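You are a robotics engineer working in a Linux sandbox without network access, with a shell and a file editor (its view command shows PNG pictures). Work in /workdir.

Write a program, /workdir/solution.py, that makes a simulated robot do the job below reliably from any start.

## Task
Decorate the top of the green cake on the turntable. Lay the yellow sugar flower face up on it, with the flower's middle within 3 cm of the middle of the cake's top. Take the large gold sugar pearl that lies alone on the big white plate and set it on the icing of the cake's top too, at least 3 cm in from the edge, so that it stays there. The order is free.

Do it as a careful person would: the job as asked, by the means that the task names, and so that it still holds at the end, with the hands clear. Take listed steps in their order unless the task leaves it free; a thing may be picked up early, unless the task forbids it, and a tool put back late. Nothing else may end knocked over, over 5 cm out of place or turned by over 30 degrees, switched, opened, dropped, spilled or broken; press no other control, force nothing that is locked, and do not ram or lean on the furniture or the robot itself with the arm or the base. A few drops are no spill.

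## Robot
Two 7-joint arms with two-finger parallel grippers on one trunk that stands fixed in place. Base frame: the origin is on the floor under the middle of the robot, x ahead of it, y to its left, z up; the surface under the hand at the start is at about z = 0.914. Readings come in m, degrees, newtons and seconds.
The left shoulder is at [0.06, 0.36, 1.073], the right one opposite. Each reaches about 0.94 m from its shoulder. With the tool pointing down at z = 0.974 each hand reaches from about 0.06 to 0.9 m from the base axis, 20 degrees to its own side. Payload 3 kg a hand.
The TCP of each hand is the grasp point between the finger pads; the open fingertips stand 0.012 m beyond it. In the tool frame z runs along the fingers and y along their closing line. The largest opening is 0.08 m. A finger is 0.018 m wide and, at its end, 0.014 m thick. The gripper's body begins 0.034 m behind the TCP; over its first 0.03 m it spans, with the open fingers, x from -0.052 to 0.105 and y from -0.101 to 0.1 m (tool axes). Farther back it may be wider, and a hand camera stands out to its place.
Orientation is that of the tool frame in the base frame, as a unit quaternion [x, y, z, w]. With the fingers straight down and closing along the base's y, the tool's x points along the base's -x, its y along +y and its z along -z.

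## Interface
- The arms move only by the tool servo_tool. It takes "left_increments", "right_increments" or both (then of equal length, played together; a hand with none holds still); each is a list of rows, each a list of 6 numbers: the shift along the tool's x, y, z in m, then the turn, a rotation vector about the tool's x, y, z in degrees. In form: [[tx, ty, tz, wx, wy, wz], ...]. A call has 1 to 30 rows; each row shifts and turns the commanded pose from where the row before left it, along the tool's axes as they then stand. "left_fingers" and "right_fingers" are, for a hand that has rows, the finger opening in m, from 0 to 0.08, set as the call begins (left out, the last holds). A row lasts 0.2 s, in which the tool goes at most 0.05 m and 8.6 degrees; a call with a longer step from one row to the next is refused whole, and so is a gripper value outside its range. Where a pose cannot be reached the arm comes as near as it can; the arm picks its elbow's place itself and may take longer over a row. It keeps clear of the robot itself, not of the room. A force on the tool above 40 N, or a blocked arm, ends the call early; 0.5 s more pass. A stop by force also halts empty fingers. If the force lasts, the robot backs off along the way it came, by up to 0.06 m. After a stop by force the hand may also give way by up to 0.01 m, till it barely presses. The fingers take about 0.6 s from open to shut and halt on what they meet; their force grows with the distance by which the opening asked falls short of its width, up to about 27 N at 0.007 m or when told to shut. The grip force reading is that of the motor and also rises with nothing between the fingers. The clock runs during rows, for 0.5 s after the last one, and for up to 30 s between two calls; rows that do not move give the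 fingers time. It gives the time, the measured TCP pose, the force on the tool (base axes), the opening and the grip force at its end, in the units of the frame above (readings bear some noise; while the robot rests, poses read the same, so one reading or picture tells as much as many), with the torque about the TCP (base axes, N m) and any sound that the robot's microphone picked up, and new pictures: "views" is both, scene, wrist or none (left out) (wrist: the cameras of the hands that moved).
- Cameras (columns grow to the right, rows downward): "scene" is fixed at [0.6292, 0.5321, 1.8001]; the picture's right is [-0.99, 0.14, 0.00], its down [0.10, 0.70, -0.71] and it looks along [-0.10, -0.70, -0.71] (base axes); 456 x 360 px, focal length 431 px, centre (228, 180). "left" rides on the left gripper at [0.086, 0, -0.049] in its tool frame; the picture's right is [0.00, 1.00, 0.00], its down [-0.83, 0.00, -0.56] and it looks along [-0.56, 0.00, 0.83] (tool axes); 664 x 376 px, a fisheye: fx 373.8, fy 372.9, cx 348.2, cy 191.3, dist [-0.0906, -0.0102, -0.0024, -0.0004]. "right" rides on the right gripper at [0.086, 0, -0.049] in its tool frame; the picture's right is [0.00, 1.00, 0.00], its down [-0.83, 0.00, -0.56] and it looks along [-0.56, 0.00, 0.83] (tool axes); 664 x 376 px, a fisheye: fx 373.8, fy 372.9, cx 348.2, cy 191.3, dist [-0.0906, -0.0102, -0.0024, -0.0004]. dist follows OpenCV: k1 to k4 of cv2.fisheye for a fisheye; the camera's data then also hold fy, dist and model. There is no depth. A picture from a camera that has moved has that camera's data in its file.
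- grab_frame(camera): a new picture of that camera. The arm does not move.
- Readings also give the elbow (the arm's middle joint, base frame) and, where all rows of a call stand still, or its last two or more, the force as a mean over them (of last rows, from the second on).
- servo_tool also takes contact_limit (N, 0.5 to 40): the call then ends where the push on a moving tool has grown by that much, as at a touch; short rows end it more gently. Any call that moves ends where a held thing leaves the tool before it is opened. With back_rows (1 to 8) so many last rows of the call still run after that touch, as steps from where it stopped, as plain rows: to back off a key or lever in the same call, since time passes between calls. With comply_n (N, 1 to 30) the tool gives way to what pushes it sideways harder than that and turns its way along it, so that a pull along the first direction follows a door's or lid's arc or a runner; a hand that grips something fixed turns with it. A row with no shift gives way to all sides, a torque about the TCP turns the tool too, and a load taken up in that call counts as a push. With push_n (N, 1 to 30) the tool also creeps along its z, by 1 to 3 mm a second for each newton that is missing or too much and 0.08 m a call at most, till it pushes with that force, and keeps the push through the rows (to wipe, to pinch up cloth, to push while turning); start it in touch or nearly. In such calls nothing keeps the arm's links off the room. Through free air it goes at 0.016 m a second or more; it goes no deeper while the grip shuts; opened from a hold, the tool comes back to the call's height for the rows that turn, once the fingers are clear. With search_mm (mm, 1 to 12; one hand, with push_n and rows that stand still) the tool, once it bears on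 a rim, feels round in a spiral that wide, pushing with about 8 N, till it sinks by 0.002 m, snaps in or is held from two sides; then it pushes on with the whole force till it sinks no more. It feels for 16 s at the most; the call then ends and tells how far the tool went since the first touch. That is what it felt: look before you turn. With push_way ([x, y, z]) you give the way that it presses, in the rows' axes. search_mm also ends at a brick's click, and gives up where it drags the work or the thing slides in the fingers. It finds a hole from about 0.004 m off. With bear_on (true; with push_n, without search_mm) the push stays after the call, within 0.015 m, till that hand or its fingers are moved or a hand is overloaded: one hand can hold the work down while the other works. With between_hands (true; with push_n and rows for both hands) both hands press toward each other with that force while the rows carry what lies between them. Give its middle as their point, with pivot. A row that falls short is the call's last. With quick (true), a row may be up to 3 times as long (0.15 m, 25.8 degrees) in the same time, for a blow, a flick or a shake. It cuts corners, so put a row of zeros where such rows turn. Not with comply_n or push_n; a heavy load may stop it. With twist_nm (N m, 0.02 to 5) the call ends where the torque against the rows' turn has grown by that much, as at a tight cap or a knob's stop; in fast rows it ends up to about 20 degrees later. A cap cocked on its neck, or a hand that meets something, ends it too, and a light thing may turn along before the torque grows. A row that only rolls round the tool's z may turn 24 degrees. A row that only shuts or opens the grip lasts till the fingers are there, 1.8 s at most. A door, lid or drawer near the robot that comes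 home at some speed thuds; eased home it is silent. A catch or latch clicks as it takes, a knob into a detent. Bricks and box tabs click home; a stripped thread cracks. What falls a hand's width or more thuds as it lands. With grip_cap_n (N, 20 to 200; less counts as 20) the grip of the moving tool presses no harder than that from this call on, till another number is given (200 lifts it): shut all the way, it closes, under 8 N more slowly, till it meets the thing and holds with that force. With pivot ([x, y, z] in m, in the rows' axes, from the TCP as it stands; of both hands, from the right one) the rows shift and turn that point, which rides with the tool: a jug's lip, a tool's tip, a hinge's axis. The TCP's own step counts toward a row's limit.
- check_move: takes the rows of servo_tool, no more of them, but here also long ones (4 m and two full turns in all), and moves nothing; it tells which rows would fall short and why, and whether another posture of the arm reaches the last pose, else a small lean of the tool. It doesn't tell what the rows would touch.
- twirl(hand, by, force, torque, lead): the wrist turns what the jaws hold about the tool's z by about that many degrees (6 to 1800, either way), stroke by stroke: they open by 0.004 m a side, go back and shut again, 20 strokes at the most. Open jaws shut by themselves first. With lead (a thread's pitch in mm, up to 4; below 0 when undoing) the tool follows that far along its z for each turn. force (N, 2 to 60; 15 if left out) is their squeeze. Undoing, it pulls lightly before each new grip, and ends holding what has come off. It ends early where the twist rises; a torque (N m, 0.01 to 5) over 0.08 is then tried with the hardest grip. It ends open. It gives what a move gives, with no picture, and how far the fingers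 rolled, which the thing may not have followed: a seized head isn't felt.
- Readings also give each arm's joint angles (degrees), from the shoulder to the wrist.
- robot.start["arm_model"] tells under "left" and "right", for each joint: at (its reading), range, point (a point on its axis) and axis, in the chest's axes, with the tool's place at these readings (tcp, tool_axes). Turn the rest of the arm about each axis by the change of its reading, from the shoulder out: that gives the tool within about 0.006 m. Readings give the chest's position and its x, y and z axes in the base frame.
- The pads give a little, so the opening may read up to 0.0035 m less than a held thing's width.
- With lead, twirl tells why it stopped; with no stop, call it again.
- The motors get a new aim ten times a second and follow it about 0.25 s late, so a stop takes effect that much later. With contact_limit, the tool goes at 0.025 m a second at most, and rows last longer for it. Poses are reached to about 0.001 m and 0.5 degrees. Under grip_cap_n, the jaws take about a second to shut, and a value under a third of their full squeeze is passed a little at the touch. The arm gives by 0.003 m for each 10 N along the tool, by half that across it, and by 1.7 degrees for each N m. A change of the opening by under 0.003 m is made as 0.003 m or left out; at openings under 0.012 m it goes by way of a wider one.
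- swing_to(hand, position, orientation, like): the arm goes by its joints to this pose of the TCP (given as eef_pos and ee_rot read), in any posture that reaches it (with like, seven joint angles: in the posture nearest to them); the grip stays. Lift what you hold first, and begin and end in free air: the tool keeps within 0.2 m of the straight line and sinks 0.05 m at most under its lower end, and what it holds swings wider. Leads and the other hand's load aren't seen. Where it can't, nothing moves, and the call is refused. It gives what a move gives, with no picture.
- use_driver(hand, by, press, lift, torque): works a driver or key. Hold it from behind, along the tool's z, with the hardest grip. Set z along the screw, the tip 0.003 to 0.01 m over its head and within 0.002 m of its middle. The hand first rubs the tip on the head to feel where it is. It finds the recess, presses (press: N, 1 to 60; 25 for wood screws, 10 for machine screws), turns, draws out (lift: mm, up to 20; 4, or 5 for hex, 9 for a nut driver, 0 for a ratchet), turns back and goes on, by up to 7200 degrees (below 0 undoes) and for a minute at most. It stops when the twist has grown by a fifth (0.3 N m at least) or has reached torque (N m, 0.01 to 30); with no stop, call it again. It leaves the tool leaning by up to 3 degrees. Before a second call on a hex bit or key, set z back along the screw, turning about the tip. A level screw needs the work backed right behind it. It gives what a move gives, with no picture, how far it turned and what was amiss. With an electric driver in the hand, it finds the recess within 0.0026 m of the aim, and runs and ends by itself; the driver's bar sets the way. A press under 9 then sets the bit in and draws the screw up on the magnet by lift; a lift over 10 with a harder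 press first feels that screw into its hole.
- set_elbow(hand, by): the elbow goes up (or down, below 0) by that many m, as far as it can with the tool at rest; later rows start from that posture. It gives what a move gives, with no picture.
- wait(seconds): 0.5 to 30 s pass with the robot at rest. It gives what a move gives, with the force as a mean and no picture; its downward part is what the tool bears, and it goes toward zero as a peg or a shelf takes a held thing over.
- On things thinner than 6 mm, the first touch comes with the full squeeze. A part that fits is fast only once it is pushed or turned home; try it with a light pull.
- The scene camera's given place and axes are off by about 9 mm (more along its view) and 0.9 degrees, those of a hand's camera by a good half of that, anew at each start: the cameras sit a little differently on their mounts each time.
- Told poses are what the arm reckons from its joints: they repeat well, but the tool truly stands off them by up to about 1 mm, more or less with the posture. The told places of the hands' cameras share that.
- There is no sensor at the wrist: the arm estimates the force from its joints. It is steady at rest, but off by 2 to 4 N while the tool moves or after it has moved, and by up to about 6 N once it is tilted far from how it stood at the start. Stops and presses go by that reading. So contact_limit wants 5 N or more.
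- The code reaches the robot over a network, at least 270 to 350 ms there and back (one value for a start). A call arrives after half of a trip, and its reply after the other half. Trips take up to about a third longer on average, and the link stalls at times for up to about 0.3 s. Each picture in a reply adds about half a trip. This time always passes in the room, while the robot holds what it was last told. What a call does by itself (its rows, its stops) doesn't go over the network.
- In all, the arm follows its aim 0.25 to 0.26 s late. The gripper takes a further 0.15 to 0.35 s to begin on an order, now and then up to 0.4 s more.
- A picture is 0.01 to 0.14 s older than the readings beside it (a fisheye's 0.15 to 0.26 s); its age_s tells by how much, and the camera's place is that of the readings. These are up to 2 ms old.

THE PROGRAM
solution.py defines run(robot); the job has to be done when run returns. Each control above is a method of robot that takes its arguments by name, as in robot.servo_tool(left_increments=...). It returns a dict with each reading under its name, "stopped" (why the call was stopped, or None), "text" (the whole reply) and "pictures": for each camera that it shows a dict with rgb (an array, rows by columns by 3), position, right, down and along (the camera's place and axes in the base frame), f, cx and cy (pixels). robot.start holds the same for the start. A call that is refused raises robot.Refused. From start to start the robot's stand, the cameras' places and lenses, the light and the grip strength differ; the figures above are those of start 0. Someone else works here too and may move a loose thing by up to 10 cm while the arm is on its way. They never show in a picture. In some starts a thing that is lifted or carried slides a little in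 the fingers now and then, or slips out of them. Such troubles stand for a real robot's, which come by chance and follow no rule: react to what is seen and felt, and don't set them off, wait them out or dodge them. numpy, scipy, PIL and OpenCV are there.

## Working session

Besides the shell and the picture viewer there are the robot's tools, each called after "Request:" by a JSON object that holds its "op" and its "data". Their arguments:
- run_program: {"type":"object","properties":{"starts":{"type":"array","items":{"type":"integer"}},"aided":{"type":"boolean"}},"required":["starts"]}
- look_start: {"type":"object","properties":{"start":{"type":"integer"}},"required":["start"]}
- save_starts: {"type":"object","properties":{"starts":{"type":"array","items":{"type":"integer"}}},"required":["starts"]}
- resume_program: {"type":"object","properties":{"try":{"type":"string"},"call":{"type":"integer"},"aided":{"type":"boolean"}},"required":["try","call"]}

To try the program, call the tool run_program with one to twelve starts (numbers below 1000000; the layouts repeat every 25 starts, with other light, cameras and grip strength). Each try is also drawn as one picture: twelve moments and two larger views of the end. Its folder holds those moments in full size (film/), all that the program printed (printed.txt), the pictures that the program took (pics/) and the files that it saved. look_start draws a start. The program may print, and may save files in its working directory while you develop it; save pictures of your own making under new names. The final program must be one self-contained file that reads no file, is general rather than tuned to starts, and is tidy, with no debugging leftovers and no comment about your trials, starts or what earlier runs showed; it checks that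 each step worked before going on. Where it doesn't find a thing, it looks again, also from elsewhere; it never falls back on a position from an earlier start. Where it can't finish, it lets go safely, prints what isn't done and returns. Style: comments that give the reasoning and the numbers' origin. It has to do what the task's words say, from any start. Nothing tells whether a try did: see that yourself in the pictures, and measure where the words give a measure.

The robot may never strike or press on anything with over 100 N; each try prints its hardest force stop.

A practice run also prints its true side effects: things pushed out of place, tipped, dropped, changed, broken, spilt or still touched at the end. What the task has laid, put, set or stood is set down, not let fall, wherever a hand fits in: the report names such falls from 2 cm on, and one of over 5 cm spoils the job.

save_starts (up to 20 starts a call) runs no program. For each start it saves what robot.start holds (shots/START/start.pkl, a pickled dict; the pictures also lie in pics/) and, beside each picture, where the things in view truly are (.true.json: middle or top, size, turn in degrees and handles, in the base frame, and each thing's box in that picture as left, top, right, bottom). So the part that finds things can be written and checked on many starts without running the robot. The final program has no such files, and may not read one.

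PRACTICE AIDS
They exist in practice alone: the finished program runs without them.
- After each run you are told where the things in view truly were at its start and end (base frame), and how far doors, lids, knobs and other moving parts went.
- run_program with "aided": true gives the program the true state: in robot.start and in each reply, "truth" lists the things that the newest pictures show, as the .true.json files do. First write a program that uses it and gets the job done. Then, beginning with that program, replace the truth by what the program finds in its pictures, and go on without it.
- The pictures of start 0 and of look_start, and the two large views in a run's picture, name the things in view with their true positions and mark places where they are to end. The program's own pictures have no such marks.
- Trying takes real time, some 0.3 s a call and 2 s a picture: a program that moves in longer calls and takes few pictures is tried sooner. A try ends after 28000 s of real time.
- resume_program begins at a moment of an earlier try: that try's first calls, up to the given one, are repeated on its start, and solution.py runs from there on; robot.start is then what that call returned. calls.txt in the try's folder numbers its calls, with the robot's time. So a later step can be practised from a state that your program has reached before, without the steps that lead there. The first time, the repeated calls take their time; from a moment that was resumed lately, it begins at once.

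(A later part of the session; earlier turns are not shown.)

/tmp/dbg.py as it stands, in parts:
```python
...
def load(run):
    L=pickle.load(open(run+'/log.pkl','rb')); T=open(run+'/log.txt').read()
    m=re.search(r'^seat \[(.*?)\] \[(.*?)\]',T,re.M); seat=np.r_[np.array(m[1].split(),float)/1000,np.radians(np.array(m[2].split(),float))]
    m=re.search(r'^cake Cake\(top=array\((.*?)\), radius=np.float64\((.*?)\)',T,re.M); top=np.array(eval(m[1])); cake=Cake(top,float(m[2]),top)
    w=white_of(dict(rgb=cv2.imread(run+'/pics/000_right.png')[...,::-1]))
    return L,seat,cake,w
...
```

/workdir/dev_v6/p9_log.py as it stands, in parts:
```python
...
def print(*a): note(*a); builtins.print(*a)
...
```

```bash
cd /workdir && sed -n 25,140p runs/038_start43/log.txt | cut -c1-200
```

```text
   .30 r t=37.3 [0.4923, 0.0417, 1.038] F=[1.6, -0.9, -0.2] w=0.08 g=0.1   [ 33   9  10 112  -2  59   1]
   pic 9 right
   .33 r t=40.0 [0.5052, 0.0566, 0.9665] F=[-0.4, -1.7, -0.7] w=0.0339 g=0.0 0.034  
   pic 10 right
pearl far [0.5127 0.0615 0.921 ] 0.007 near [0.5175 0.0636 0.921 ] 0.0075 tri [0.5096 0.0586 0.9271] 0.0 [ 33. 166.   0.]
   .35 r t=43.0 [0.5108, 0.0599, 0.9391] F=[0.7, -1.1, 0.3] w=0.0339 g=0.2   [ 39  16   4 123  -8  28  16]
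   .36 r t=44.2 [0.511, 0.0597, 0.9382] F=[0.4, -0.8, 0.2] w=0.0339 g=0.1   
   .37 r t=45.5 [0.511, 0.0597, 0.9382] F=[0.4, -0.8, 0.2] w=0.0339 g=0.1   
   .38 r t=46.8 [0.5109, 0.0598, 0.9373] F=[0.1, -0.9, -0.8] w=0.0339 g=0.1   
   .39 r t=48.0 [0.5109, 0.0598, 0.9362] F=[0.5, -1.2, -0.9] w=0.0339 g=0.1   
   .40 r t=49.3 [0.5109, 0.0598, 0.9351] F=[0.4, -1.2, -0.6] w=0.0339 g=0.1   
   .41 r t=50.6 [0.5109, 0.0598, 0.9351] F=[0.4, -1.1, -0.7] w=0.0339 g=0.1   
   .42 r t=51.8 [0.5109, 0.0595, 0.9343] F=[0.5, -0.8, -0.8] w=0.0339 g=0.0   
   .43 r t=53.1 [0.511, 0.0596, 0.9342] F=[0.9, -0.7, 1.4] w=0.0339 g=0.1   
touch 0.3 [0.2, 0.2, -0.8, -0.9, -0.6, -0.7, -0.8, 1.4]
   .44 r t=54.3 [0.511, 0.0596, 0.9342] F=[1.0, -0.6, -0.1] w=0.0339 g=0.1   
   .45 r t=55.6 [0.5109, 0.0599, 0.935] F=[1.5, -0.4, -0.8] w=0.0339 g=0.1   
   pic 11 right
   .47 r t=57.6 [0.511, 0.0599, 0.935] F=[1.5, -0.5, -0.7] w=0.0129 g=8.8 0.011  
   .48 r t=58.7 [0.511, 0.0599, 0.9351] F=[1.5, -0.4, -0.8] w=0.0129 g=9.5   
   .49 r t=59.7 [0.511, 0.0599, 0.9351] F=[1.5, -0.4, -0.8] w=0.0129 g=9.7   
   .50 r t=60.8 [0.511, 0.0599, 0.9351] F=[1.6, -0.4, -0.7] w=0.0129 g=8.8   
   .51 r t=61.8 [0.511, 0.0599, 0.935] F=[1.5, -0.4, -0.7] w=0.0129 g=9.5   
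pinch pearl 0.011 [np.float64(9.375), np.float64(9.375), np.float64(9.375), np.float64(9.375)] 0.0129
   .52 r t=63.9 [0.4987, 0.0516, 0.9934] F=[0.7, -1.1, -1.4] w=0.0129 g=9.0   [ 38   9   5 124  -6  34  15]
   .53 r t=66.6 [0.4994, 0.0507, 1.2155] F=[0.5, -2.7, -1.1] w=0.0129 g=9.6   [ 37  -2   6 103  -3  65  11]
   .54 r t=69.8 [0.6364, -0.198, 1.2345] F=[0.8, -2.0, 1.0] w=0.0129 g=8.6   [ 23  -5  -5 106  -7  61  20]
   pic 12 right
   TRUTH large gold pearl ([0.637, -0.198, 1.225], -124.0, 6)
recheck Cake(top=array([ 0.8313, -0.1972,  1.1955]), radius=np.float64(0.10213975234008996), home=array([ 0.837 , -0.1972,  1.1955]))
room 0 0.026132073430668312 0.015754543104151253
   .57 r t=74.0 [0.7981, -0.1571, 1.2266] F=[1.5, -1.8, 0.5] w=0.0129 g=8.5   [20 32 -5 56 -2 74 16]
   .58 r t=75.4 [0.799, -0.1575, 1.2175] F=[0.9, -2.5, 1.7] w=0.0129 g=8.4   
   .59 r t=76.7 [0.7991, -0.1578, 1.2168] F=[0.9, -2.7, 1.6] w=0.0129 g=8.2   
   .60 r t=78.0 [0.799, -0.1577, 1.2168] F=[0.9, -2.7, 1.7] w=0.0129 g=8.6   
   .61 r t=79.2 [0.799, -0.1576, 1.2157] F=[1.2, -2.1, 1.9] w=0.0129 g=8.6   
   .62 r t=80.4 [0.7988, -0.1576, 1.2153] F=[1.2, -2.3, 2.8] w=0.0129 g=8.7   
   .63 r t=81.7 [0.7987, -0.1577, 1.2153] F=[1.3, -2.3, 3.7] w=0.0129 g=8.8   
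touch 5.8 [1.6, 1.7, 1.9, 2.8, 3.7]
   .64 r t=83.0 [0.7986, -0.1577, 1.2152] F=[1.4, -2.4, 4.0] w=0.0129 g=9.0   
   .65 r t=84.3 [0.7986, -0.1577, 1.2153] F=[1.0, -2.3, 2.1] w=0.0129 g=8.9   
   .66 r t=85.5 [0.7987, -0.1577, 1.216] F=[0.9, -2.4, 0.5] w=0.0129 g=8.3   
   .67 r t=87.2 [0.7987, -0.1572, 1.2165] F=[0.6, -2.5, 0.4] w=0.0257 g=0.1 0.026000000000000002  
   .68 r t=88.3 [0.7987, -0.1572, 1.2165] F=[0.6, -2.5, 0.4] w=0.0257 g=0.0   
   .69 r t=90.1 [0.7904, -0.1571, 1.2406] F=[0.8, -2.4, 0.2] w=0.0257 g=0.1   [20 31 -5 56 -3 76 16]
   .71 r t=92.3 [0.7111, -0.1978, 1.3327] F=[1.2, -2.0, 0.3] w=0.0257 g=0.1   
   pic 13 right
   TRUTH large gold pearl ([0.799, -0.157, 1.204], -123.0, 6)
in_place pearl [ 0.7997 -0.1583  1.2025] 0.0539 0.0068
   .74 r t=95.9 [0.4571, -0.048, 1.2148] F=[1.1, -0.1, -0.3] w=0.0257 g=0.1   [ 36 -10   2 109   0  81  38]
   pic 14 right
   .77 r t=99.0 [0.5144, -0.1612, 1.0369] F=[0.7, -0.3, 0.6] w=0.0257 g=0.0   [ 30  -6  -7 131  -1  56   0]
   pic 15 right
   .80 r t=101.9 [0.5268, -0.1518, 0.9656] F=[2.5, -1.9, 0.7] w=0.0519 g=0.0 0.052000000000000005  [ 26  -3  -2 145 -24  21  45]
   pic 16 right
flower far [ 0.5399 -0.1513  0.92  ] 0.0154 near [ 0.5399 -0.1511  0.92  ] 0.0156 tri [ 0.5399 -0.1511  0.92  ] 0.0001 [ -0. 160.  -0.]
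   .82 r t=105.2 [0.5407, -0.1504, 0.9342] F=[0.6, -1.8, 0.1] w=0.0519 g=0.0   [ 25   4  -3 143 -26  16  46]
   .83 r t=106.5 [0.5405, -0.1505, 0.9333] F=[0.2, -2.2, 0.5] w=0.0519 g=0.0   
   .84 r t=107.7 [0.5405, -0.1505, 0.9333] F=[0.2, -2.3, 0.5] w=0.0519 g=0.0   
   .85 r t=109.0 [0.5406, -0.1503, 0.9322] F=[0.1, -2.1, 0.4] w=0.0519 g=0.2   
   .86 r t=110.4 [0.5405, -0.1503, 0.9313] F=[0.8, -2.6, 0.9] w=0.0519 g=0.0   
   .87 r t=111.7 [0.5405, -0.1503, 0.9313] F=[0.7, -2.5, 0.9] w=0.0519 g=0.0   
   .88 r t=112.9 [0.5406, -0.1504, 0.9302] F=[0.9, -2.4, 0.8] w=0.0519 g=0.0   
   .89 r t=114.2 [0.5406, -0.1504, 0.9294] F=[1.1, -2.2, 0.4] w=0.0519 g=0.0   
   .90 r t=115.4 [0.5405, -0.1503, 0.9285] F=[1.2, -2.8, 0.2] w=0.0519 g=0.1   
   .91 r t=116.7 [0.5405, -0.1503, 0.9285] F=[1.0, -2.7, 0.6] w=0.0519 g=0.0   
   .92 r t=118.0 [0.5412, -0.1505, 0.9282] F=[-0.8, -2.6, 3.2] w=0.0519 g=0.1   
touch -0.1 [0.5, 0.5, 0.4, 0.9, 0.9, 0.8, 0.4, 0.2, 0.6, 3.2]
   .93 r t=119.3 [0.5412, -0.1506, 0.9282] F=[0.5, -2.8, 3.1] w=0.0519 g=0.0   
   .94 r t=120.5 [0.5412, -0.1507, 0.9282] F=[0.7, -3.0, 0.8] w=0.0519 g=0.0   
   .95 r t=121.8 [0.5411, -0.1509, 0.9293] F=[0.7, -2.4, -0.8] w=0.0519 g=0.1   
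   pic 17 right
   .97 r t=124.0 [0.5411, -0.1508, 0.9293] F=[0.7, -2.4, -0.6] w=0.03 g=4.4 0.0314  
   .98 r t=125.1 [0.5411, -0.1509, 0.9293] F=[0.7, -2.4, -0.7] w=0.03 g=4.5   
   .99 r t=126.2 [0.5411, -0.1509, 0.9293] F=[0.7, -2.4, -0.7] w=0.03 g=4.8   
   .100 r t=127.2 [0.5411, -0.1509, 0.9293] F=[0.7, -2.4, -0.7] w=0.03 g=4.6   
   .101 r t=128.3 [0.5411, -0.1509, 0.9293] F=[0.7, -2.4, -0.7] w=0.03 g=4.5   
pinch flower 0.0314 [np.float64(4.6), np.float64(4.6), np.float64(4.6), np.float64(4.6)] 0.03
   .102 r t=130.5 [0.5201, -0.1512, 0.9856] F=[1.2, -1.6, -0.7] w=0.03 g=4.0   [ 26  -6  -2 146 -21  24  42]
   .103 r t=133.2 [0.5192, -0.1501, 1.2159] F=[1.0, -1.8, -0.8] w=0.03 g=4.9   [ 30 -21  -2 125 -12  58  32]
   .104 r t=135.3 [0.6376, -0.1976, 1.2356] F=[-0.1, -2.1, 0.0] w=0.03 g=4.0   [ 26  -8  -8 112 -12  51  24]
   pic 18 right
   TRUTH yellow sugar flower ([0.638, -0.198, 1.224], -90.0, 7)
recheck Cake(top=array([ 0.832 , -0.1976,  1.1955]), radius=np.float64(0.10213975234008996), home=array([ 0.837 , -0.1972,  1.1955]))
room 0 0.01660009390128665 0.008482172855519679
   .107 r t=139.8 [0.8246, -0.2011, 1.2306] F=[-0.3, -1.6, 0.0] w=0.03 g=4.6   [19 29 -9 64 -2 61 13]
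   .108 r t=141.3 [0.8243, -0.2012, 1.2206] F=[0.7, -1.0, -0.3] w=0.03 g=4.6   
   .109 r t=142.5 [0.8242, -0.2011, 1.2195] F=[1.0, -1.3, -0.2] w=0.03 g=4.5   
   .110 r t=143.8 [0.8243, -0.201, 1.2185] F=[1.3, -1.6, -0.2] w=0.03 g=4.9   
   .111 r t=145.1 [0.8243, -0.201, 1.2185] F=[1.2, -1.6, -0.2] w=0.03 g=4.4   
   .112 r t=146.3 [0.8242, -0.201, 1.2176] F=[0.8, -2.5, 0.9] w=0.03 g=4.1   
   .113 r t=147.6 [0.8243, -0.2012, 1.2169] F=[0.8, -1.9, 0.4] w=0.03 g=4.5   
   .114 r t=148.8 [0.8243, -0.2012, 1.2169] F=[0.8, -1.9, 0.4] w=0.03 g=4.2   
   .115 r t=150.1 [0.8244, -0.2011, 1.2159] F=[0.6, -2.4, 0.6] w=0.03 g=4.8   
   .116 r t=151.3 [0.8253, -0.2013, 1.2147] F=[0.7, -1.8, -0.3] w=0.03 g=4.3   
   .117 r t=152.6 [0.8253, -0.2013, 1.2147] F=[0.8, -2.0, -0.4] w=0.03 g=4.8   
   .118 r t=153.8 [0.8252, -0.2013, 1.214] F=[0.6, -2.4, -0.4] w=0.03 g=4.8   
   .119 r t=155.1 [0.8254, -0.2014, 1.213] F=[0.6, -2.3, 0.1] w=0.03 g=4.4   
   .120 r t=156.3 [0.8253, -0.2014, 1.2125] F=[0.9, -2.3, 2.0] w=0.03 g=4.5   
touch 0.6 [-0.2, -0.2, -0.2, 0.9, 0.4, 0.4, 0.6, -0.3, -0.4, -0.4, 0.1, 2.0]
   .121 r t=157.5 [0.8254, -0.2013, 1.2126] F=[0.6, -2.3, 0.8] w=0.03 g=4.8   
   .122 r t=158.8 [0.8254, -0.2014, 1.2135] F=[1.0, -2.6, -0.4] w=0.03 g=5.3   
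   .123 r t=160.4 [0.8253, -0.2015, 1.2135] F=[1.0, -2.5, -0.3] w=0.0441 g=0.0 0.044  
   .124 r t=161.6 [0.8253, -0.2015, 1.2134] F=[1.0, -2.6, -0.4] w=0.0441 g=0.0   
   .125 r t=163.4 [0.8129, -0.2012, 1.2366] F=[0.2, -3.0, -0.2] w=0.0441 g=0.0   [19 25 -9 68 -2 60 13]
   .127 r t=165.6 [0.7116, -0.1978, 1.3333] F=[0.6, -1.2, 0.1] w=0.0441 g=0.1   [22 11 -8 72 -4 75 15]
   pic 19 right
   TRUTH yellow sugar flower ([0.826, -0.201, 1.201], -90.0, 0)
in_place flower [ 0.8272 -0.2022  1.2015] 0.011 0.0157
   .129 r t=169.0 [0.7115, -0.1974, 1.3331] F=[0.8, -1.3, 0.1] w=0.0441 g=0.1   
   .131 r t=170.5 [0.7111, -0.1976, 1.333] F=[0.9, -1.4, 0.8] w=0.0441 g=0.0   
   pic 20 right
in_place pearl [ 0.7999 -0.1581  1.2025] 0.0539 0.0067
in_place flower [ 0.8272 -0.2024  1.2015] 0.0111 0.0157
   .133 r t=173.6 [0.4717, -0.343, 1.4023] F=[1.1, -1.4, 0.3] w=0.0441 g=0.0   [ 22 -17 -14  86  -4 110   6]
Done: the flower and the pearl lie on the cake.
```

```bash
cd /workdir && grep -c "stops so far" runs/02[456]*/log.txt | grep -v ":0"; for f in runs/024_start9 runs/025_start8 runs/026_start17; do echo == $f; grep -B6 -A6 "the hardest at" $f/log.txt | cut -c1-200 | head -16; done; cat > solution.py <<'E'
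def run(robot):
    print(robot.start.get("stopped"), [l for l in robot.start.get("text", "").split("\n") if not l.startswith(("left", "chest"))])
E
```

```text
runs/024_start9/log.txt:68
runs/025_start8/log.txt:66
runs/026_start17/log.txt:131
== runs/024_start9
   .206 r t=485.6 [0.5872, -0.099, 0.9277] F=[3.8, 1.4, 1.1] w=0.0526 g=0.1   
   .207 r t=486.9 [0.5871, -0.0988, 0.9265] F=[3.0, 1.2, 1.4] w=0.0526 g=0.1   
   .208 r t=488.2 [0.5872, -0.0988, 0.9264] F=[2.9, 1.8, 3.6] w=0.0524 g=0.1   
touch 0.1 [2.2, 2.1, 0.7, 0.3, 1.1, 1.1, 1.4, 3.6]
   .209 r t=489.5 [0.5872, -0.0988, 0.9264] F=[3.1, 1.7, 2.1] w=0.0526 g=0.1   
   .210 r t=490.8 [0.5872, -0.0988, 0.9264] F=[2.7, 1.7, 3.9] w=0.0524 g=0.0   
   .211 r t=492.2 [0.5872, -0.0988, 0.9263] F=[3.7, 1.0, 0.4] w=0.0354 g=0.2 0.0314 ['stops so far: 1, the hardest at 40 N', 'stopped in row 1 (right hand): the force on the tool passed its limit '] 
   .212 r t=493.2 [0.5871, -0.0987, 0.9263] F=[3.4, 0.7, 0.3] w=0.0354 g=0.4  ['stops so far: 1, the hardest at 40 N'] 
   .213 r t=494.3 [0.5872, -0.0987, 0.9263] F=[3.5, 0.8, 0.0] w=0.0354 g=0.1  ['stops so far: 1, the hardest at 40 N'] 
   .214 r t=495.4 [0.5871, -0.0987, 0.9263] F=[3.4, 0.8, 0.2] w=0.0354 g=0.1  ['stops so far: 1, the hardest at 40 N'] 
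   .215 r t=496.4 [0.5871, -0.0987, 0.9263] F=[3.5, 0.8, 0.1] w=0.0354 g=0.0  ['stops so far: 1, the hardest at 40 N'] 
   .216 r t=497.6 [0.5871, -0.0987, 0.9263] F=[3.5, 0.8, 0.2] w=0.0354 g=0.0 0.0344 ['stops so far: 1, the hardest at 40 N'] 
   .217 r t=498.8 [0.5871, -0.0987, 0.9263] F=[3.6, 1.3, 0.2] w=0.0304 g=0.0 0.0304 ['stops so far: 1, the hardest at 40 N'] 
   .218 r t=499.9 [0.5871, -0.0987, 0.9263] F=[3.4, 1.2, 0.1] w=0.0304 g=0.1  ['stops so far: 1, the hardest at 40 N'] 
   .219 r t=500.9 [0.5871, -0.0987, 0.9263] F=[3.4, 1.1, 0.2] w=0.0304 g=0.1  ['stops so far: 1, the hardest at 40 N'] 
   .220 r t=502.0 [0.5871, -0.0987, 0.9263] F=[3.4, 1.1, 0.1] w=0.0304 g=0.1  ['stops so far: 1, the hardest at 40 N'] 
== runs/025_start8
   .239 r t=310.5 [0.4448, -0.1381, 0.9284] F=[1.4, -2.0, 4.4] w=0.0523 g=0.5   
   .240 r t=311.9 [0.4444, -0.1378, 0.9287] F=[0.4, -1.2, 4.7] w=0.0317 g=1.0 0.0314  
   .241 r t=312.9 [0.4444, -0.1378, 0.9287] F=[0.4, -1.4, 4.7] w=0.0317 g=0.3   
   .242 r t=313.9 [0.4444, -0.1378, 0.9287] F=[0.4, -1.3, 4.6] w=0.0317 g=0.7   
   .243 r t=314.9 [0.4444, -0.1378, 0.9287] F=[0.4, -1.2, 4.6] w=0.0317 g=0.8   
   .244 r t=315.9 [0.4444, -0.1378, 0.9287] F=[0.3, -1.2, 4.6] w=0.0317 g=0.6   
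   .245 r t=317.3 [0.4441, -0.1391, 0.9286] F=[-0.6, -0.6, 1.1] w=0.0437 g=0.1 0.044 ['stops so far: 1, the hardest at 40 N', 'stopped in row 1 (right hand): the force on the tool passed its limit '] 
   .246 r t=318.3 [0.4443, -0.1391, 0.9286] F=[0.1, -0.6, 0.3] w=0.0437 g=0.1  ['stops so far: 1, the hardest at 40 N'] 
   .247 r t=320.3 [0.4238, -0.1404, 0.9847] F=[2.3, -1.5, 1.0] w=0.0437 g=0.0  ['stops so far: 1, the hardest at 40 N'] [ 29 -20   3 160 -22  24  46]
   .249 r t=322.8 [0.4217, -0.1516, 1.0372] F=[-0.7, -0.4, 0.1] w=0.0437 g=0.0  ['stops so far: 1, the hardest at 40 N'] [ 42 -21 -11 145  -5  55   4]
   pic 20 right
   TRUTH yellow sugar flower ([0.442, -0.138, 0.918], -86.0, 0)
   .251 r t=325.4 [0.4218, -0.1518, 1.0371] F=[-0.9, -0.4, 0.0] w=0.0798 g=0.0 0.08 ['stops so far: 1, the hardest at 40 N'] 
   .252 r t=328.2 [0.4343, -0.1312, 0.9655] F=[1.1, -1.8, 1.5] w=0.0517 g=0.1 0.052 ['stops so far: 1, the hardest at 40 N'] [ 24 -12  11 151 -29  36  90]
   .253 r t=330.9 [0.4445, -0.1371, 0.9337] F=[0.6, -0.9, 1.6] w=0.0517 g=0.0  ['stops so far: 1, the hardest at 40 N'] [ 22  -6  11 151 -34  31  94]
   .254 r t=332.1 [0.4445, -0.137, 0.9338] F=[0.5, -0.9, 1.7] w=0.0517 g=0.0  ['stops so far: 1, the hardest at 40 N'] 
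== runs/026_start17
   .354 r t=456.2 [0.5408, -0.0484, 0.9284] F=[0.2, 2.2, 2.4] w=0.0292 g=0.0 0.0289  
   .355 r t=457.2 [0.5408, -0.0484, 0.9284] F=[0.1, 2.1, 2.5] w=0.0292 g=0.0   
   .356 r t=458.4 [0.5408, -0.0484, 0.9284] F=[0.2, 2.2, 2.4] w=0.0292 g=0.2   
   .357 r t=459.5 [0.5408, -0.0484, 0.9284] F=[0.1, 2.1, 2.5] w=0.0292 g=0.0   
   .358 r t=460.5 [0.5408, -0.0484, 0.9284] F=[0.2, 2.1, 2.4] w=0.0292 g=0.1   
   .359 r t=462.1 [0.5406, -0.0483, 0.9284] F=[-1.7, 1.1, 1.8] w=0.0452 g=0.1 0.045  
   .360 r t=463.5 [0.5404, -0.048, 0.9284] F=[-1.4, 1.1, 2.2] w=0.0347 g=0.1 0.0279 ['stops so far: 1, the hardest at 40 N', 'stopped in row 1 (right hand): the force on the tool passed its limit '] 
   .361 r t=464.6 [0.5404, -0.0479, 0.9285] F=[-1.4, 1.5, 1.0] w=0.0347 g=0.1  ['stops so far: 1, the hardest at 40 N'] 
   .362 r t=465.7 [0.5404, -0.0478, 0.9285] F=[-1.4, 1.6, 0.9] w=0.0347 g=0.1  ['stops so far: 1, the hardest at 40 N'] 
   .363 r t=466.8 [0.5404, -0.0479, 0.9285] F=[-1.3, 1.6, 0.9] w=0.0347 g=0.0  ['stops so far: 1, the hardest at 40 N'] 
   .364 r t=467.8 [0.5404, -0.0479, 0.9285] F=[-1.3, 1.6, 1.0] w=0.0347 g=0.1  ['stops so far: 1, the hardest at 40 N'] 
   .365 r t=469.4 [0.5406, -0.048, 0.9295] F=[-1.5, 1.4, 0.5] w=0.0435 g=0.1 0.044 ['stops so far: 1, the hardest at 40 N'] 
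   .366 r t=470.5 [0.5405, -0.048, 0.9295] F=[-1.6, 1.3, 0.5] w=0.0435 g=0.1  ['stops so far: 1, the hardest at 40 N'] 
   .367 r t=472.5 [0.5214, -0.0541, 0.986] F=[-1.2, 1.2, -1.4] w=0.0435 g=0.0  ['stops so far: 1, the hardest at 40 N'] [ 42   1  -9 138 -13  23  26]
   .369 r t=474.7 [0.5176, -0.0622, 1.0369] F=[-1.1, 1.2, -0.3] w=0.0435 g=0.0  ['stops so far: 1, the hardest at 40 N'] [ 42   2  -8 122   0  56   0]
   pic 32 right
```

Request:
{"op": "resume_program", "data": {"try": "034_start43", "call": 67, "aided": true}}

```text
start 43: the program ran to its end; ended at 92 s after 0 calls; force stops 0; side effects: none; picture: runs/044_start43/film.png
truly, at the start (base frame, m): yellow sugar flower middle [0.54, -0.15, 0.918], turned -90.0 degrees; cake top top [0.835, -0.197, 1.197], turned -90.0 degrees; large gold pearl middle [0.51, 0.06, 0.927], turned -90.0 degrees
truly, at the end (base frame, m): yellow sugar flower middle [0.54, -0.15, 0.918], turned -90.0 degrees; cake top top [0.835, -0.197, 1.197], turned -90.0 degrees; large gold pearl middle [0.798, -0.158, 1.204], turned -123.0 degrees; green cake middle [0.835, -0.197, 1.122], turned -90.0 degrees; cake board middle [0.832, -0.199, 1.045], turned -90.0 degrees; turntable platter middle [0.831, -0.205, 1.037], turned to -0.0 degrees (shut 0.0, open 360.0); cake turntable middle [0.831, -0.205, 0.968], turned -90.0 degrees; small paint bowl middle [0.678, -0.021, 0.937], turned -90.0 degrees; pink icing comb middle [0.63, -0.3, 0.915], turned -90.0 degrees; wooden paint brush bristles middle [0.762, 0.08, 0.918], turned to 0.3 degrees (shut 0.0, open 55.0); wooden paint brush middle [0.841, 0.114, 0.918], turned -156.0 degrees
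truly, parts that move: turntable platter turns from 0 (shut) to 360 (open) degrees: 0 at the start, 0 to 0 on the way, -0 at the end; wooden paint brush bristles turns from 0 (shut) to 55 (open) degrees: 0.3 at the start, 0.3 to 0.3 on the way, 0.3 at the end
None ['clock: 91.8', 'right_eef_pos: [0.7977, -0.1576, 1.2148]', 'right_ee_rot: [0.002, 0.986, 0.0, 0.166]', 'right_ft_force: [0.8, -1.6, 0.6]', 'right_wrist_torque: [-0.01, 0.13, 0.11]', 'right_width: 0.0257', 'right_grasp_force: 0.0', 'right_joint angles: [20.0, 30.6, -5.3, 59.9, -2.6, 71.2, 16.6]', 'right_elbow: [0.2799, -0.2879, 1.3032]', "right joints allow a turn about the tool's z of: [110.0, -230.0]"]
```

Request:
{"op": "resume_program", "data": {"try": "034_start43", "call": 118, "aided": true}}

```text
start 43: the program ran to its end; ended at 158 s after 0 calls; force stops 0; side effects: none; picture: runs/045_start43/film.png
truly, at the start (base frame, m): yellow sugar flower middle [0.54, -0.15, 0.918], turned -90.0 degrees; cake top top [0.835, -0.197, 1.197], turned -90.0 degrees; large gold pearl middle [0.51, 0.06, 0.927], turned -90.0 degrees
truly, at the end (base frame, m): yellow sugar flower middle [0.827, -0.201, 1.201], turned -90.0 degrees; cake top top [0.835, -0.197, 1.197], turned -90.0 degrees; large gold pearl middle [0.798, -0.158, 1.204], turned -123.0 degrees; green cake middle [0.835, -0.197, 1.122], turned -90.0 degrees; cake board middle [0.832, -0.199, 1.045], turned -90.0 degrees; turntable platter middle [0.831, -0.205, 1.037], turned to 0.0 degrees (shut 0.0, open 360.0); cake turntable middle [0.831, -0.205, 0.968], turned -90.0 degrees; small paint bowl middle [0.678, -0.021, 0.937], turned -90.0 degrees; pink icing comb middle [0.63, -0.3, 0.915], turned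 -90.0 degrees; wooden paint brush bristles middle [0.762, 0.08, 0.918], turned to 0.3 degrees (shut 0.0, open 55.0); wooden paint brush middle [0.841, 0.114, 0.918], turned -156.0 degrees
truly, parts that move: turntable platter turns from 0 (shut) to 360 (open) degrees: 0 at the start, 0 to 0 on the way, 0 at the end; wooden paint brush bristles turns from 0 (shut) to 55 (open) degrees: 0.3 at the start, 0.3 to 0.3 on the way, 0.3 at the end
None ['clock: 157.8', 'right_eef_pos: [0.8254, -0.2007, 1.2138]', 'right_ee_rot: [0.001, 0.973, -0.003, 0.233]', 'right_ft_force: [0.5, -1.8, 0.2]', 'right_wrist_torque: [0.12, 0.09, 0.13]', 'right_width: 0.0441', 'right_grasp_force: 0.0', 'right_joint angles: [19.4, 28.4, -9.2, 67.1, -1.7, 58.6, 12.9]', 'right_elbow: [0.2739, -0.2989, 1.3122]', "right joints allow a turn about the tool's z of: [110.0, -230.0]"]
```

Request:
{"op": "resume_program", "data": {"try": "034_start43", "call": 93, "aided": true}}

```text
start 43: the program ran to its end; ended at 124 s after 0 calls; force stops 0; side effects: none; picture: runs/046_start43/film.png
truly, at the start (base frame, m): yellow sugar flower middle [0.54, -0.15, 0.918], turned -90.0 degrees; cake top top [0.835, -0.197, 1.197], turned -90.0 degrees; large gold pearl middle [0.51, 0.06, 0.927], turned -90.0 degrees
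truly, at the end (base frame, m): yellow sugar flower middle [0.54, -0.15, 0.918], turned -90.0 degrees; cake top top [0.835, -0.197, 1.197], turned -90.0 degrees; large gold pearl middle [0.798, -0.158, 1.204], turned -123.0 degrees; pink icing comb middle [0.63, -0.3, 0.915], turned -90.0 degrees; small paint bowl middle [0.678, -0.021, 0.937], turned -90.0 degrees; side plate middle [0.51, 0.06, 0.924], turned -90.0 degrees; cake turntable middle [0.831, -0.205, 0.968], turned -90.0 degrees; turntable platter middle [0.831, -0.205, 1.037], turned to -0.0 degrees (shut 0.0, open 360.0); cake board middle [0.832, -0.199, 1.045], turned -90.0 degrees; wooden paint brush bristles middle [0.762, 0.08, 0.918], turned to 0.3 degrees (shut 0.0, open 55.0); green cake middle [0.835, -0.197, 1.122], turned -90.0 degrees; wide black brush bristles middle [0.62, 0.199, 0.92], turned to 0.4 degrees (shut 0.0, open 55.0); wooden paint brush middle [0.841, 0.114, 0.918], turned -156.0 degrees; white pearl dish middle [0.665, -0.54, 0.924], turned -90.0 degrees; wide black brush middle [0.614, 0.288, 0.919], turned -86.0 degrees
truly, parts that move: turntable platter turns from 0 (shut) to 360 (open) degrees: -0 at the start, -0 to -0 on the way, -0 at the end; wooden paint brush bristles turns from 0 (shut) to 55 (open) degrees: 0.3 at the start, 0.3 to 0.3 on the way, 0.3 at the end; wide black brush bristles turns from 0 (shut) to 55 (open) degrees: 0.4 at the start, 0.4 to 0.4 on the way, 0.4 at the end
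None ['clock: 123.6', 'right_eef_pos: [0.54, -0.1499, 0.9284]', 'right_ee_rot: [0.002, 0.985, 0.0, 0.175]', 'right_ft_force: [0.5, -2.9, 1.4]', 'right_wrist_torque: [0.22, 0.13, 0.17]', 'right_width: 0.0519', 'right_grasp_force: 0.0', 'right_joint angles: [25.2, 4.3, -3.0, 143.2, -28.4, 15.5, 48.7]', 'right_elbow: [0.1579, -0.3189, 1.3822]', "right joints allow a turn about the tool's z of: [70.0, -260.0]"]
```

Request:
{"op": "resume_program", "data": {"try": "034_start43", "call": 96, "aided": true}}

```text
start 43: the program ran to its end; ended at 127 s after 0 calls; force stops 1, the hardest at 40 N; side effects: flower is still touched; picture: runs/047_start43/film.png
truly, at the start (base frame, m): yellow sugar flower middle [0.54, -0.15, 0.918], turned -90.0 degrees; cake top top [0.835, -0.197, 1.197], turned -90.0 degrees; large gold pearl middle [0.51, 0.06, 0.927], turned -90.0 degrees
truly, at the end (base frame, m): yellow sugar flower middle [0.54, -0.151, 0.918], turned -90.0 degrees; cake top top [0.835, -0.197, 1.197], turned -90.0 degrees; large gold pearl middle [0.798, -0.158, 1.204], turned -123.0 degrees; pink icing comb middle [0.63, -0.3, 0.915], turned -90.0 degrees; small paint bowl middle [0.678, -0.021, 0.937], turned -90.0 degrees; side plate middle [0.51, 0.06, 0.924], turned -90.0 degrees; cake turntable middle [0.831, -0.205, 0.968], turned -90.0 degrees; turntable platter middle [0.831, -0.205, 1.037], turned to 0.0 degrees (shut 0.0, open 360.0); cake board middle [0.832, -0.199, 1.045], turned -90.0 degrees; green cake middle [0.835, -0.197, 1.122], turned -90.0 degrees; wide black brush bristles middle [0.62, 0.199, 0.92], turned to 0.4 degrees (shut 0.0, open 55.0); wooden paint brush middle [0.841, 0.114, 0.918],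 turned -156.0 degrees; white pearl dish middle [0.665, -0.54, 0.924], turned -90.0 degrees; wide black brush middle [0.614, 0.288, 0.919], turned -86.0 degrees
truly, parts that move: wide black brush bristles turns from 0 (shut) to 55 (open) degrees: 0.4 at the start, 0.4 to 0.4 on the way, 0.4 at the end; turntable platter turns from 0 (shut) to 360 (open) degrees: 0 at the start, 0 to 0.1 on the way, 0 at the end; top tool cabinet drawer slides from 0 (shut) to 475 (open) mm: 0 at the start, 0 to 0 on the way, 0 at the end; third wall cupboard cupboard door turns from 0 (shut) to 94 (open) degrees: 0 at the start, 0 to 0 on the way, 0 at the end
None ['clock: 127.0', 'right_eef_pos: [0.5402, -0.1506, 0.9297]', 'right_ee_rot: [0.0, 0.985, 0.001, 0.175]', 'right_ft_force: [0.2, -0.6, -0.5]', 'right_mean force: [0.16, -0.65, -0.48]', 'right_wrist_torque: [-0.04, -0.02, 0.05]', 'right_width: 0.03', 'right_grasp_force: 4.8', 'right_joint angles: [25.4, 4.1, -3.2, 143.2, -27.7, 15.5, 47.8]', 'right_elbow: [0.157, -0.319, 1.382]', "right joints allow a turn about the tool's z of: [70.0, -260.0]", 'stops so far: 1, the hardest at 40 N']
```

Request:
{"op": "resume_program", "data": {"try": "034_start43", "call": 100, "aided": true}}

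```text
start 43: the program ran to its end; ended at 132 s after 0 calls; force stops 0; side effects: flower is still touched; picture: runs/048_start43/film.png
truly, at the start (base frame, m): yellow sugar flower middle [0.54, -0.15, 0.918], turned -90.0 degrees; cake top top [0.835, -0.197, 1.197], turned -90.0 degrees; large gold pearl middle [0.51, 0.06, 0.927], turned -90.0 degrees
truly, at the end (base frame, m): yellow sugar flower middle [0.519, -0.15, 0.974], turned -90.0 degrees; cake top top [0.835, -0.197, 1.197], turned -90.0 degrees; large gold pearl middle [0.798, -0.158, 1.204], turned -123.0 degrees; pink icing comb middle [0.63, -0.3, 0.915], turned -90.0 degrees; small paint bowl middle [0.678, -0.021, 0.937], turned -90.0 degrees; side plate middle [0.51, 0.06, 0.924], turned -90.0 degrees; cake turntable middle [0.831, -0.205, 0.968], turned -90.0 degrees; turntable platter middle [0.831, -0.205, 1.037], turned to 0.0 degrees (shut 0.0, open 360.0); cake board middle [0.832, -0.199, 1.045], turned -90.0 degrees; wooden paint brush bristles middle [0.762, 0.08, 0.918], turned to 0.3 degrees (shut 0.0, open 55.0); green cake middle [0.835, -0.197, 1.122], turned -90.0 degrees; wide black brush bristles middle [0.62, 0.199, 0.92], turned to 0.4 degrees (shut 0.0, open 55.0); fine red brush bristles middle [0.652, 0.216, 0.917], turned to 0.3 degrees (shut 0.0, open 55.0); wooden paint brush middle [0.841, 0.114, 0.918], turned -156.0 degrees; white pearl dish middle [0.665, -0.54, 0.924], turned -90.0 degrees; wide black brush middle [0.614, 0.288, 0.919], turned -86.0 degrees
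truly, parts that move: turntable platter turns from 0 (shut) to 360 (open) degrees: 0 at the start, 0 to 0 on the way, 0 at the end; wooden paint brush bristles turns from 0 (shut) to 55 (open) degrees: 0.3 at the start, 0.3 to 0.3 on the way, 0.3 at the end; wide black brush bristles turns from 0 (shut) to 55 (open) degrees: 0.4 at the start, 0.4 to 0.4 on the way, 0.4 at the end; fine red brush bristles turns from 0 (shut) to 55 (open) degrees: 0.3 at the start, 0.3 to 0.3 on the way, 0.3 at the end
None ['clock: 132.2', 'right_eef_pos: [0.5194, -0.1502, 0.9852]', 'right_ee_rot: [0.0, 0.985, 0.001, 0.175]', 'right_ft_force: [0.9, -1.7, -0.7]', 'right_wrist_torque: [0.19, 0.08, 0.06]', 'right_width: 0.03', 'right_grasp_force: 4.7', 'right_joint angles: [26.3, -6.2, -1.8, 145.7, -21.4, 23.3, 42.9]', 'right_elbow: [0.1039, -0.3409, 1.3962]', "right joints allow a turn about the tool's z of: [80.0, -250.0]", 'stops so far: 1, the hardest at 40 N']
```

Request:
{"op": "resume_program", "data": {"try": "034_start43", "call": 95, "aided": true}}

```text
start 43: the program ran to its end; ended at 126 s after 0 calls; force stops 0; side effects: flower is still touched; picture: runs/049_start43/film.png
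truly, at the start (base frame, m): yellow sugar flower middle [0.54, -0.15, 0.918], turned -90.0 degrees; cake top top [0.835, -0.197, 1.197], turned -90.0 degrees; large gold pearl middle [0.51, 0.06, 0.927], turned -90.0 degrees
truly, at the end (base frame, m): yellow sugar flower middle [0.54, -0.15, 0.918], turned -90.0 degrees; cake top top [0.835, -0.197, 1.197], turned -90.0 degrees; large gold pearl middle [0.798, -0.158, 1.204], turned -123.0 degrees; pink icing comb middle [0.63, -0.3, 0.915], turned -90.0 degrees; small paint bowl middle [0.678, -0.021, 0.937], turned -90.0 degrees; side plate middle [0.51, 0.06, 0.924], turned -90.0 degrees; cake turntable middle [0.831, -0.205, 0.968], turned -90.0 degrees; turntable platter middle [0.831, -0.205, 1.037], turned to -0.0 degrees (shut 0.0, open 360.0); cake board middle [0.832, -0.199, 1.045], turned -90.0 degrees; wooden paint brush bristles middle [0.762, 0.08, 0.918], turned to 0.3 degrees (shut 0.0, open 55.0); green cake middle [0.835, -0.197, 1.122], turned -90.0 degrees; wide black brush bristles middle [0.62, 0.199, 0.92], turned to 0.4 degrees (shut 0.0, open 55.0); wooden paint brush middle [0.841, 0.114, 0.918], turned -156.0 degrees; white pearl dish middle [0.665, -0.54, 0.924], turned -90.0 degrees; wide black brush middle [0.614, 0.288, 0.919], turned -86.0 degrees
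truly, parts that move: turntable platter turns from 0 (shut) to 360 (open) degrees: -0 at the start, -0 to -0 on the way, -0 at the end; wooden paint brush bristles turns from 0 (shut) to 55 (open) degrees: 0.3 at the start, 0.3 to 0.3 on the way, 0.3 at the end; wide black brush bristles turns from 0 (shut) to 55 (open) degrees: 0.4 at the start, 0.4 to 0.4 on the way, 0.4 at the end
None ['clock: 125.6', 'right_eef_pos: [0.5399, -0.15, 0.9291]', 'right_ee_rot: [0.002, 0.985, 0.0, 0.175]', 'right_ft_force: [0.7, -2.6, 0.9]', 'right_mean force: [0.5, -2.72, 0.91]', 'right_wrist_torque: [0.25, 0.12, 0.1]', 'right_width: 0.0312', 'right_grasp_force: 1.5', 'right_joint angles: [25.2, 4.2, -3.0, 143.2, -28.3, 15.6, 48.6]', 'right_elbow: [0.157, -0.319, 1.382]', "right joints allow a turn about the tool's z of: [70.0, -260.0]"]
```

Request:
{"op": "resume_program", "data": {"try": "034_start43", "call": 92, "aided": true}}

```text
start 43: the program ran to its end; ended at 123 s after 0 calls; force stops 0; side effects: none; picture: runs/050_start43/film.png
truly, at the start (base frame, m): yellow sugar flower middle [0.54, -0.15, 0.918], turned -90.0 degrees; cake top top [0.835, -0.197, 1.197], turned -90.0 degrees; large gold pearl middle [0.51, 0.06, 0.927], turned -90.0 degrees
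truly, at the end (base frame, m): yellow sugar flower middle [0.54, -0.15, 0.918], turned -90.0 degrees; cake top top [0.835, -0.197, 1.197], turned -90.0 degrees; large gold pearl middle [0.798, -0.158, 1.204], turned -123.0 degrees; pink icing comb middle [0.63, -0.3, 0.915], turned -90.0 degrees; small paint bowl middle [0.678, -0.021, 0.937], turned -90.0 degrees; side plate middle [0.51, 0.06, 0.924], turned -90.0 degrees; cake turntable middle [0.831, -0.205, 0.968], turned -90.0 degrees; turntable platter middle [0.831, -0.205, 1.037], turned to -0.0 degrees (shut 0.0, open 360.0); cake board middle [0.832, -0.199, 1.045], turned -90.0 degrees; wooden paint brush bristles middle [0.762, 0.08, 0.918], turned to 0.3 degrees (shut 0.0, open 55.0); green cake middle [0.835, -0.197, 1.122], turned -90.0 degrees; wide black brush bristles middle [0.62, 0.199, 0.92], turned to 0.4 degrees (shut 0.0, open 55.0); wooden paint brush middle [0.841, 0.114, 0.918], turned -156.0 degrees; white pearl dish middle [0.665, -0.54, 0.924], turned -90.0 degrees; wide black brush middle [0.614, 0.288, 0.919], turned -86.0 degrees
truly, parts that move: turntable platter turns from 0 (shut) to 360 (open) degrees: -0 at the start, -0 to -0 on the way, -0 at the end; wooden paint brush bristles turns from 0 (shut) to 55 (open) degrees: 0.3 at the start, 0.3 to 0.3 on the way, 0.3 at the end; wide black brush bristles turns from 0 (shut) to 55 (open) degrees: 0.4 at the start, 0.4 to 0.4 on the way, 0.4 at the end
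None ['clock: 122.4', 'right_eef_pos: [0.54, -0.1498, 0.9284]', 'right_ee_rot: [0.002, 0.985, 0.0, 0.175]', 'right_ft_force: [0.6, -2.8, 2.6]', 'right_wrist_torque: [0.21, 0.13, 0.16]', 'right_width: 0.0519', 'right_grasp_force: 0.0', 'right_joint angles: [25.2, 4.3, -3.0, 143.1, -28.5, 15.6, 48.8]', 'right_elbow: [0.1579, -0.3189, 1.3822]', "right joints allow a turn about the tool's z of: [70.0, -260.0]"]
```

```bash
cd /workdir && ls runs/034_start43/pics | tail -30; for f in runs/034_start43/pics/*right.json; do python3 -c "
import json,sys;d=json.load(open('$f'));print('$f'[-18:],d.get('position'))"; done
```

```text
026_right.json
026_right.png
029_right.json
029_right.png
033_right.json
033_right.png
036_right.json
036_right.png
040_right.json
040_right.png
055_right.json
055_right.png
066_right.json
066_right.png
087_right.json
087_right.png
091_right.json
091_right.png
094_right.json
094_right.png
098_right.json
098_right.png
113_right.json
113_right.png
124_right.json
124_right.png
147_right.json
147_right.png
152_right.json
152_right.png
ics/000_right.json [0.3857, -0.3441, 1.4515]
ics/005_right.json [0.3636, -0.0529, 1.2638]
ics/008_right.json [0.4308, -0.0206, 1.0864]
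ics/012_right.json [0.4491, -0.0452, 1.0048]
ics/015_right.json [0.4987, 0.0453, 1.0588]
ics/019_right.json [0.3971, 0.0206, 1.0044]
ics/022_right.json [0.3674, -0.0021, 1.0708]
ics/026_right.json [0.5385, -0.2024, 1.2061]
ics/029_right.json [0.6037, -0.2036, 1.3421]
ics/033_right.json [0.3165, 0.0582, 1.2644]
ics/036_right.json [0.4305, -0.0202, 1.0858]
ics/040_right.json [0.4263, 0.0039, 0.9931]
ics/055_right.json [0.4311, 0.007, 0.9612]
ics/066_right.json [0.5395, -0.1967, 1.253]
ics/087_right.json [0.6137, -0.1989, 1.3458]
ics/091_right.json [0.3721, -0.0484, 1.2638]
ics/094_right.json [0.4366, -0.1971, 1.0862]
ics/098_right.json [0.4281, -0.151, 0.9817]
ics/113_right.json [0.443, -0.1515, 0.9455]
ics/124_right.json [0.5386, -0.1994, 1.2396]
ics/147_right.json [0.6133, -0.1986, 1.346]
ics/152_right.json [0.6133, -0.1986, 1.3459]
```

```bash
cd /workdir && cp final_v2.py solution.py && cmp solution.py final_v2.py && echo restored
```

```text
restored
```

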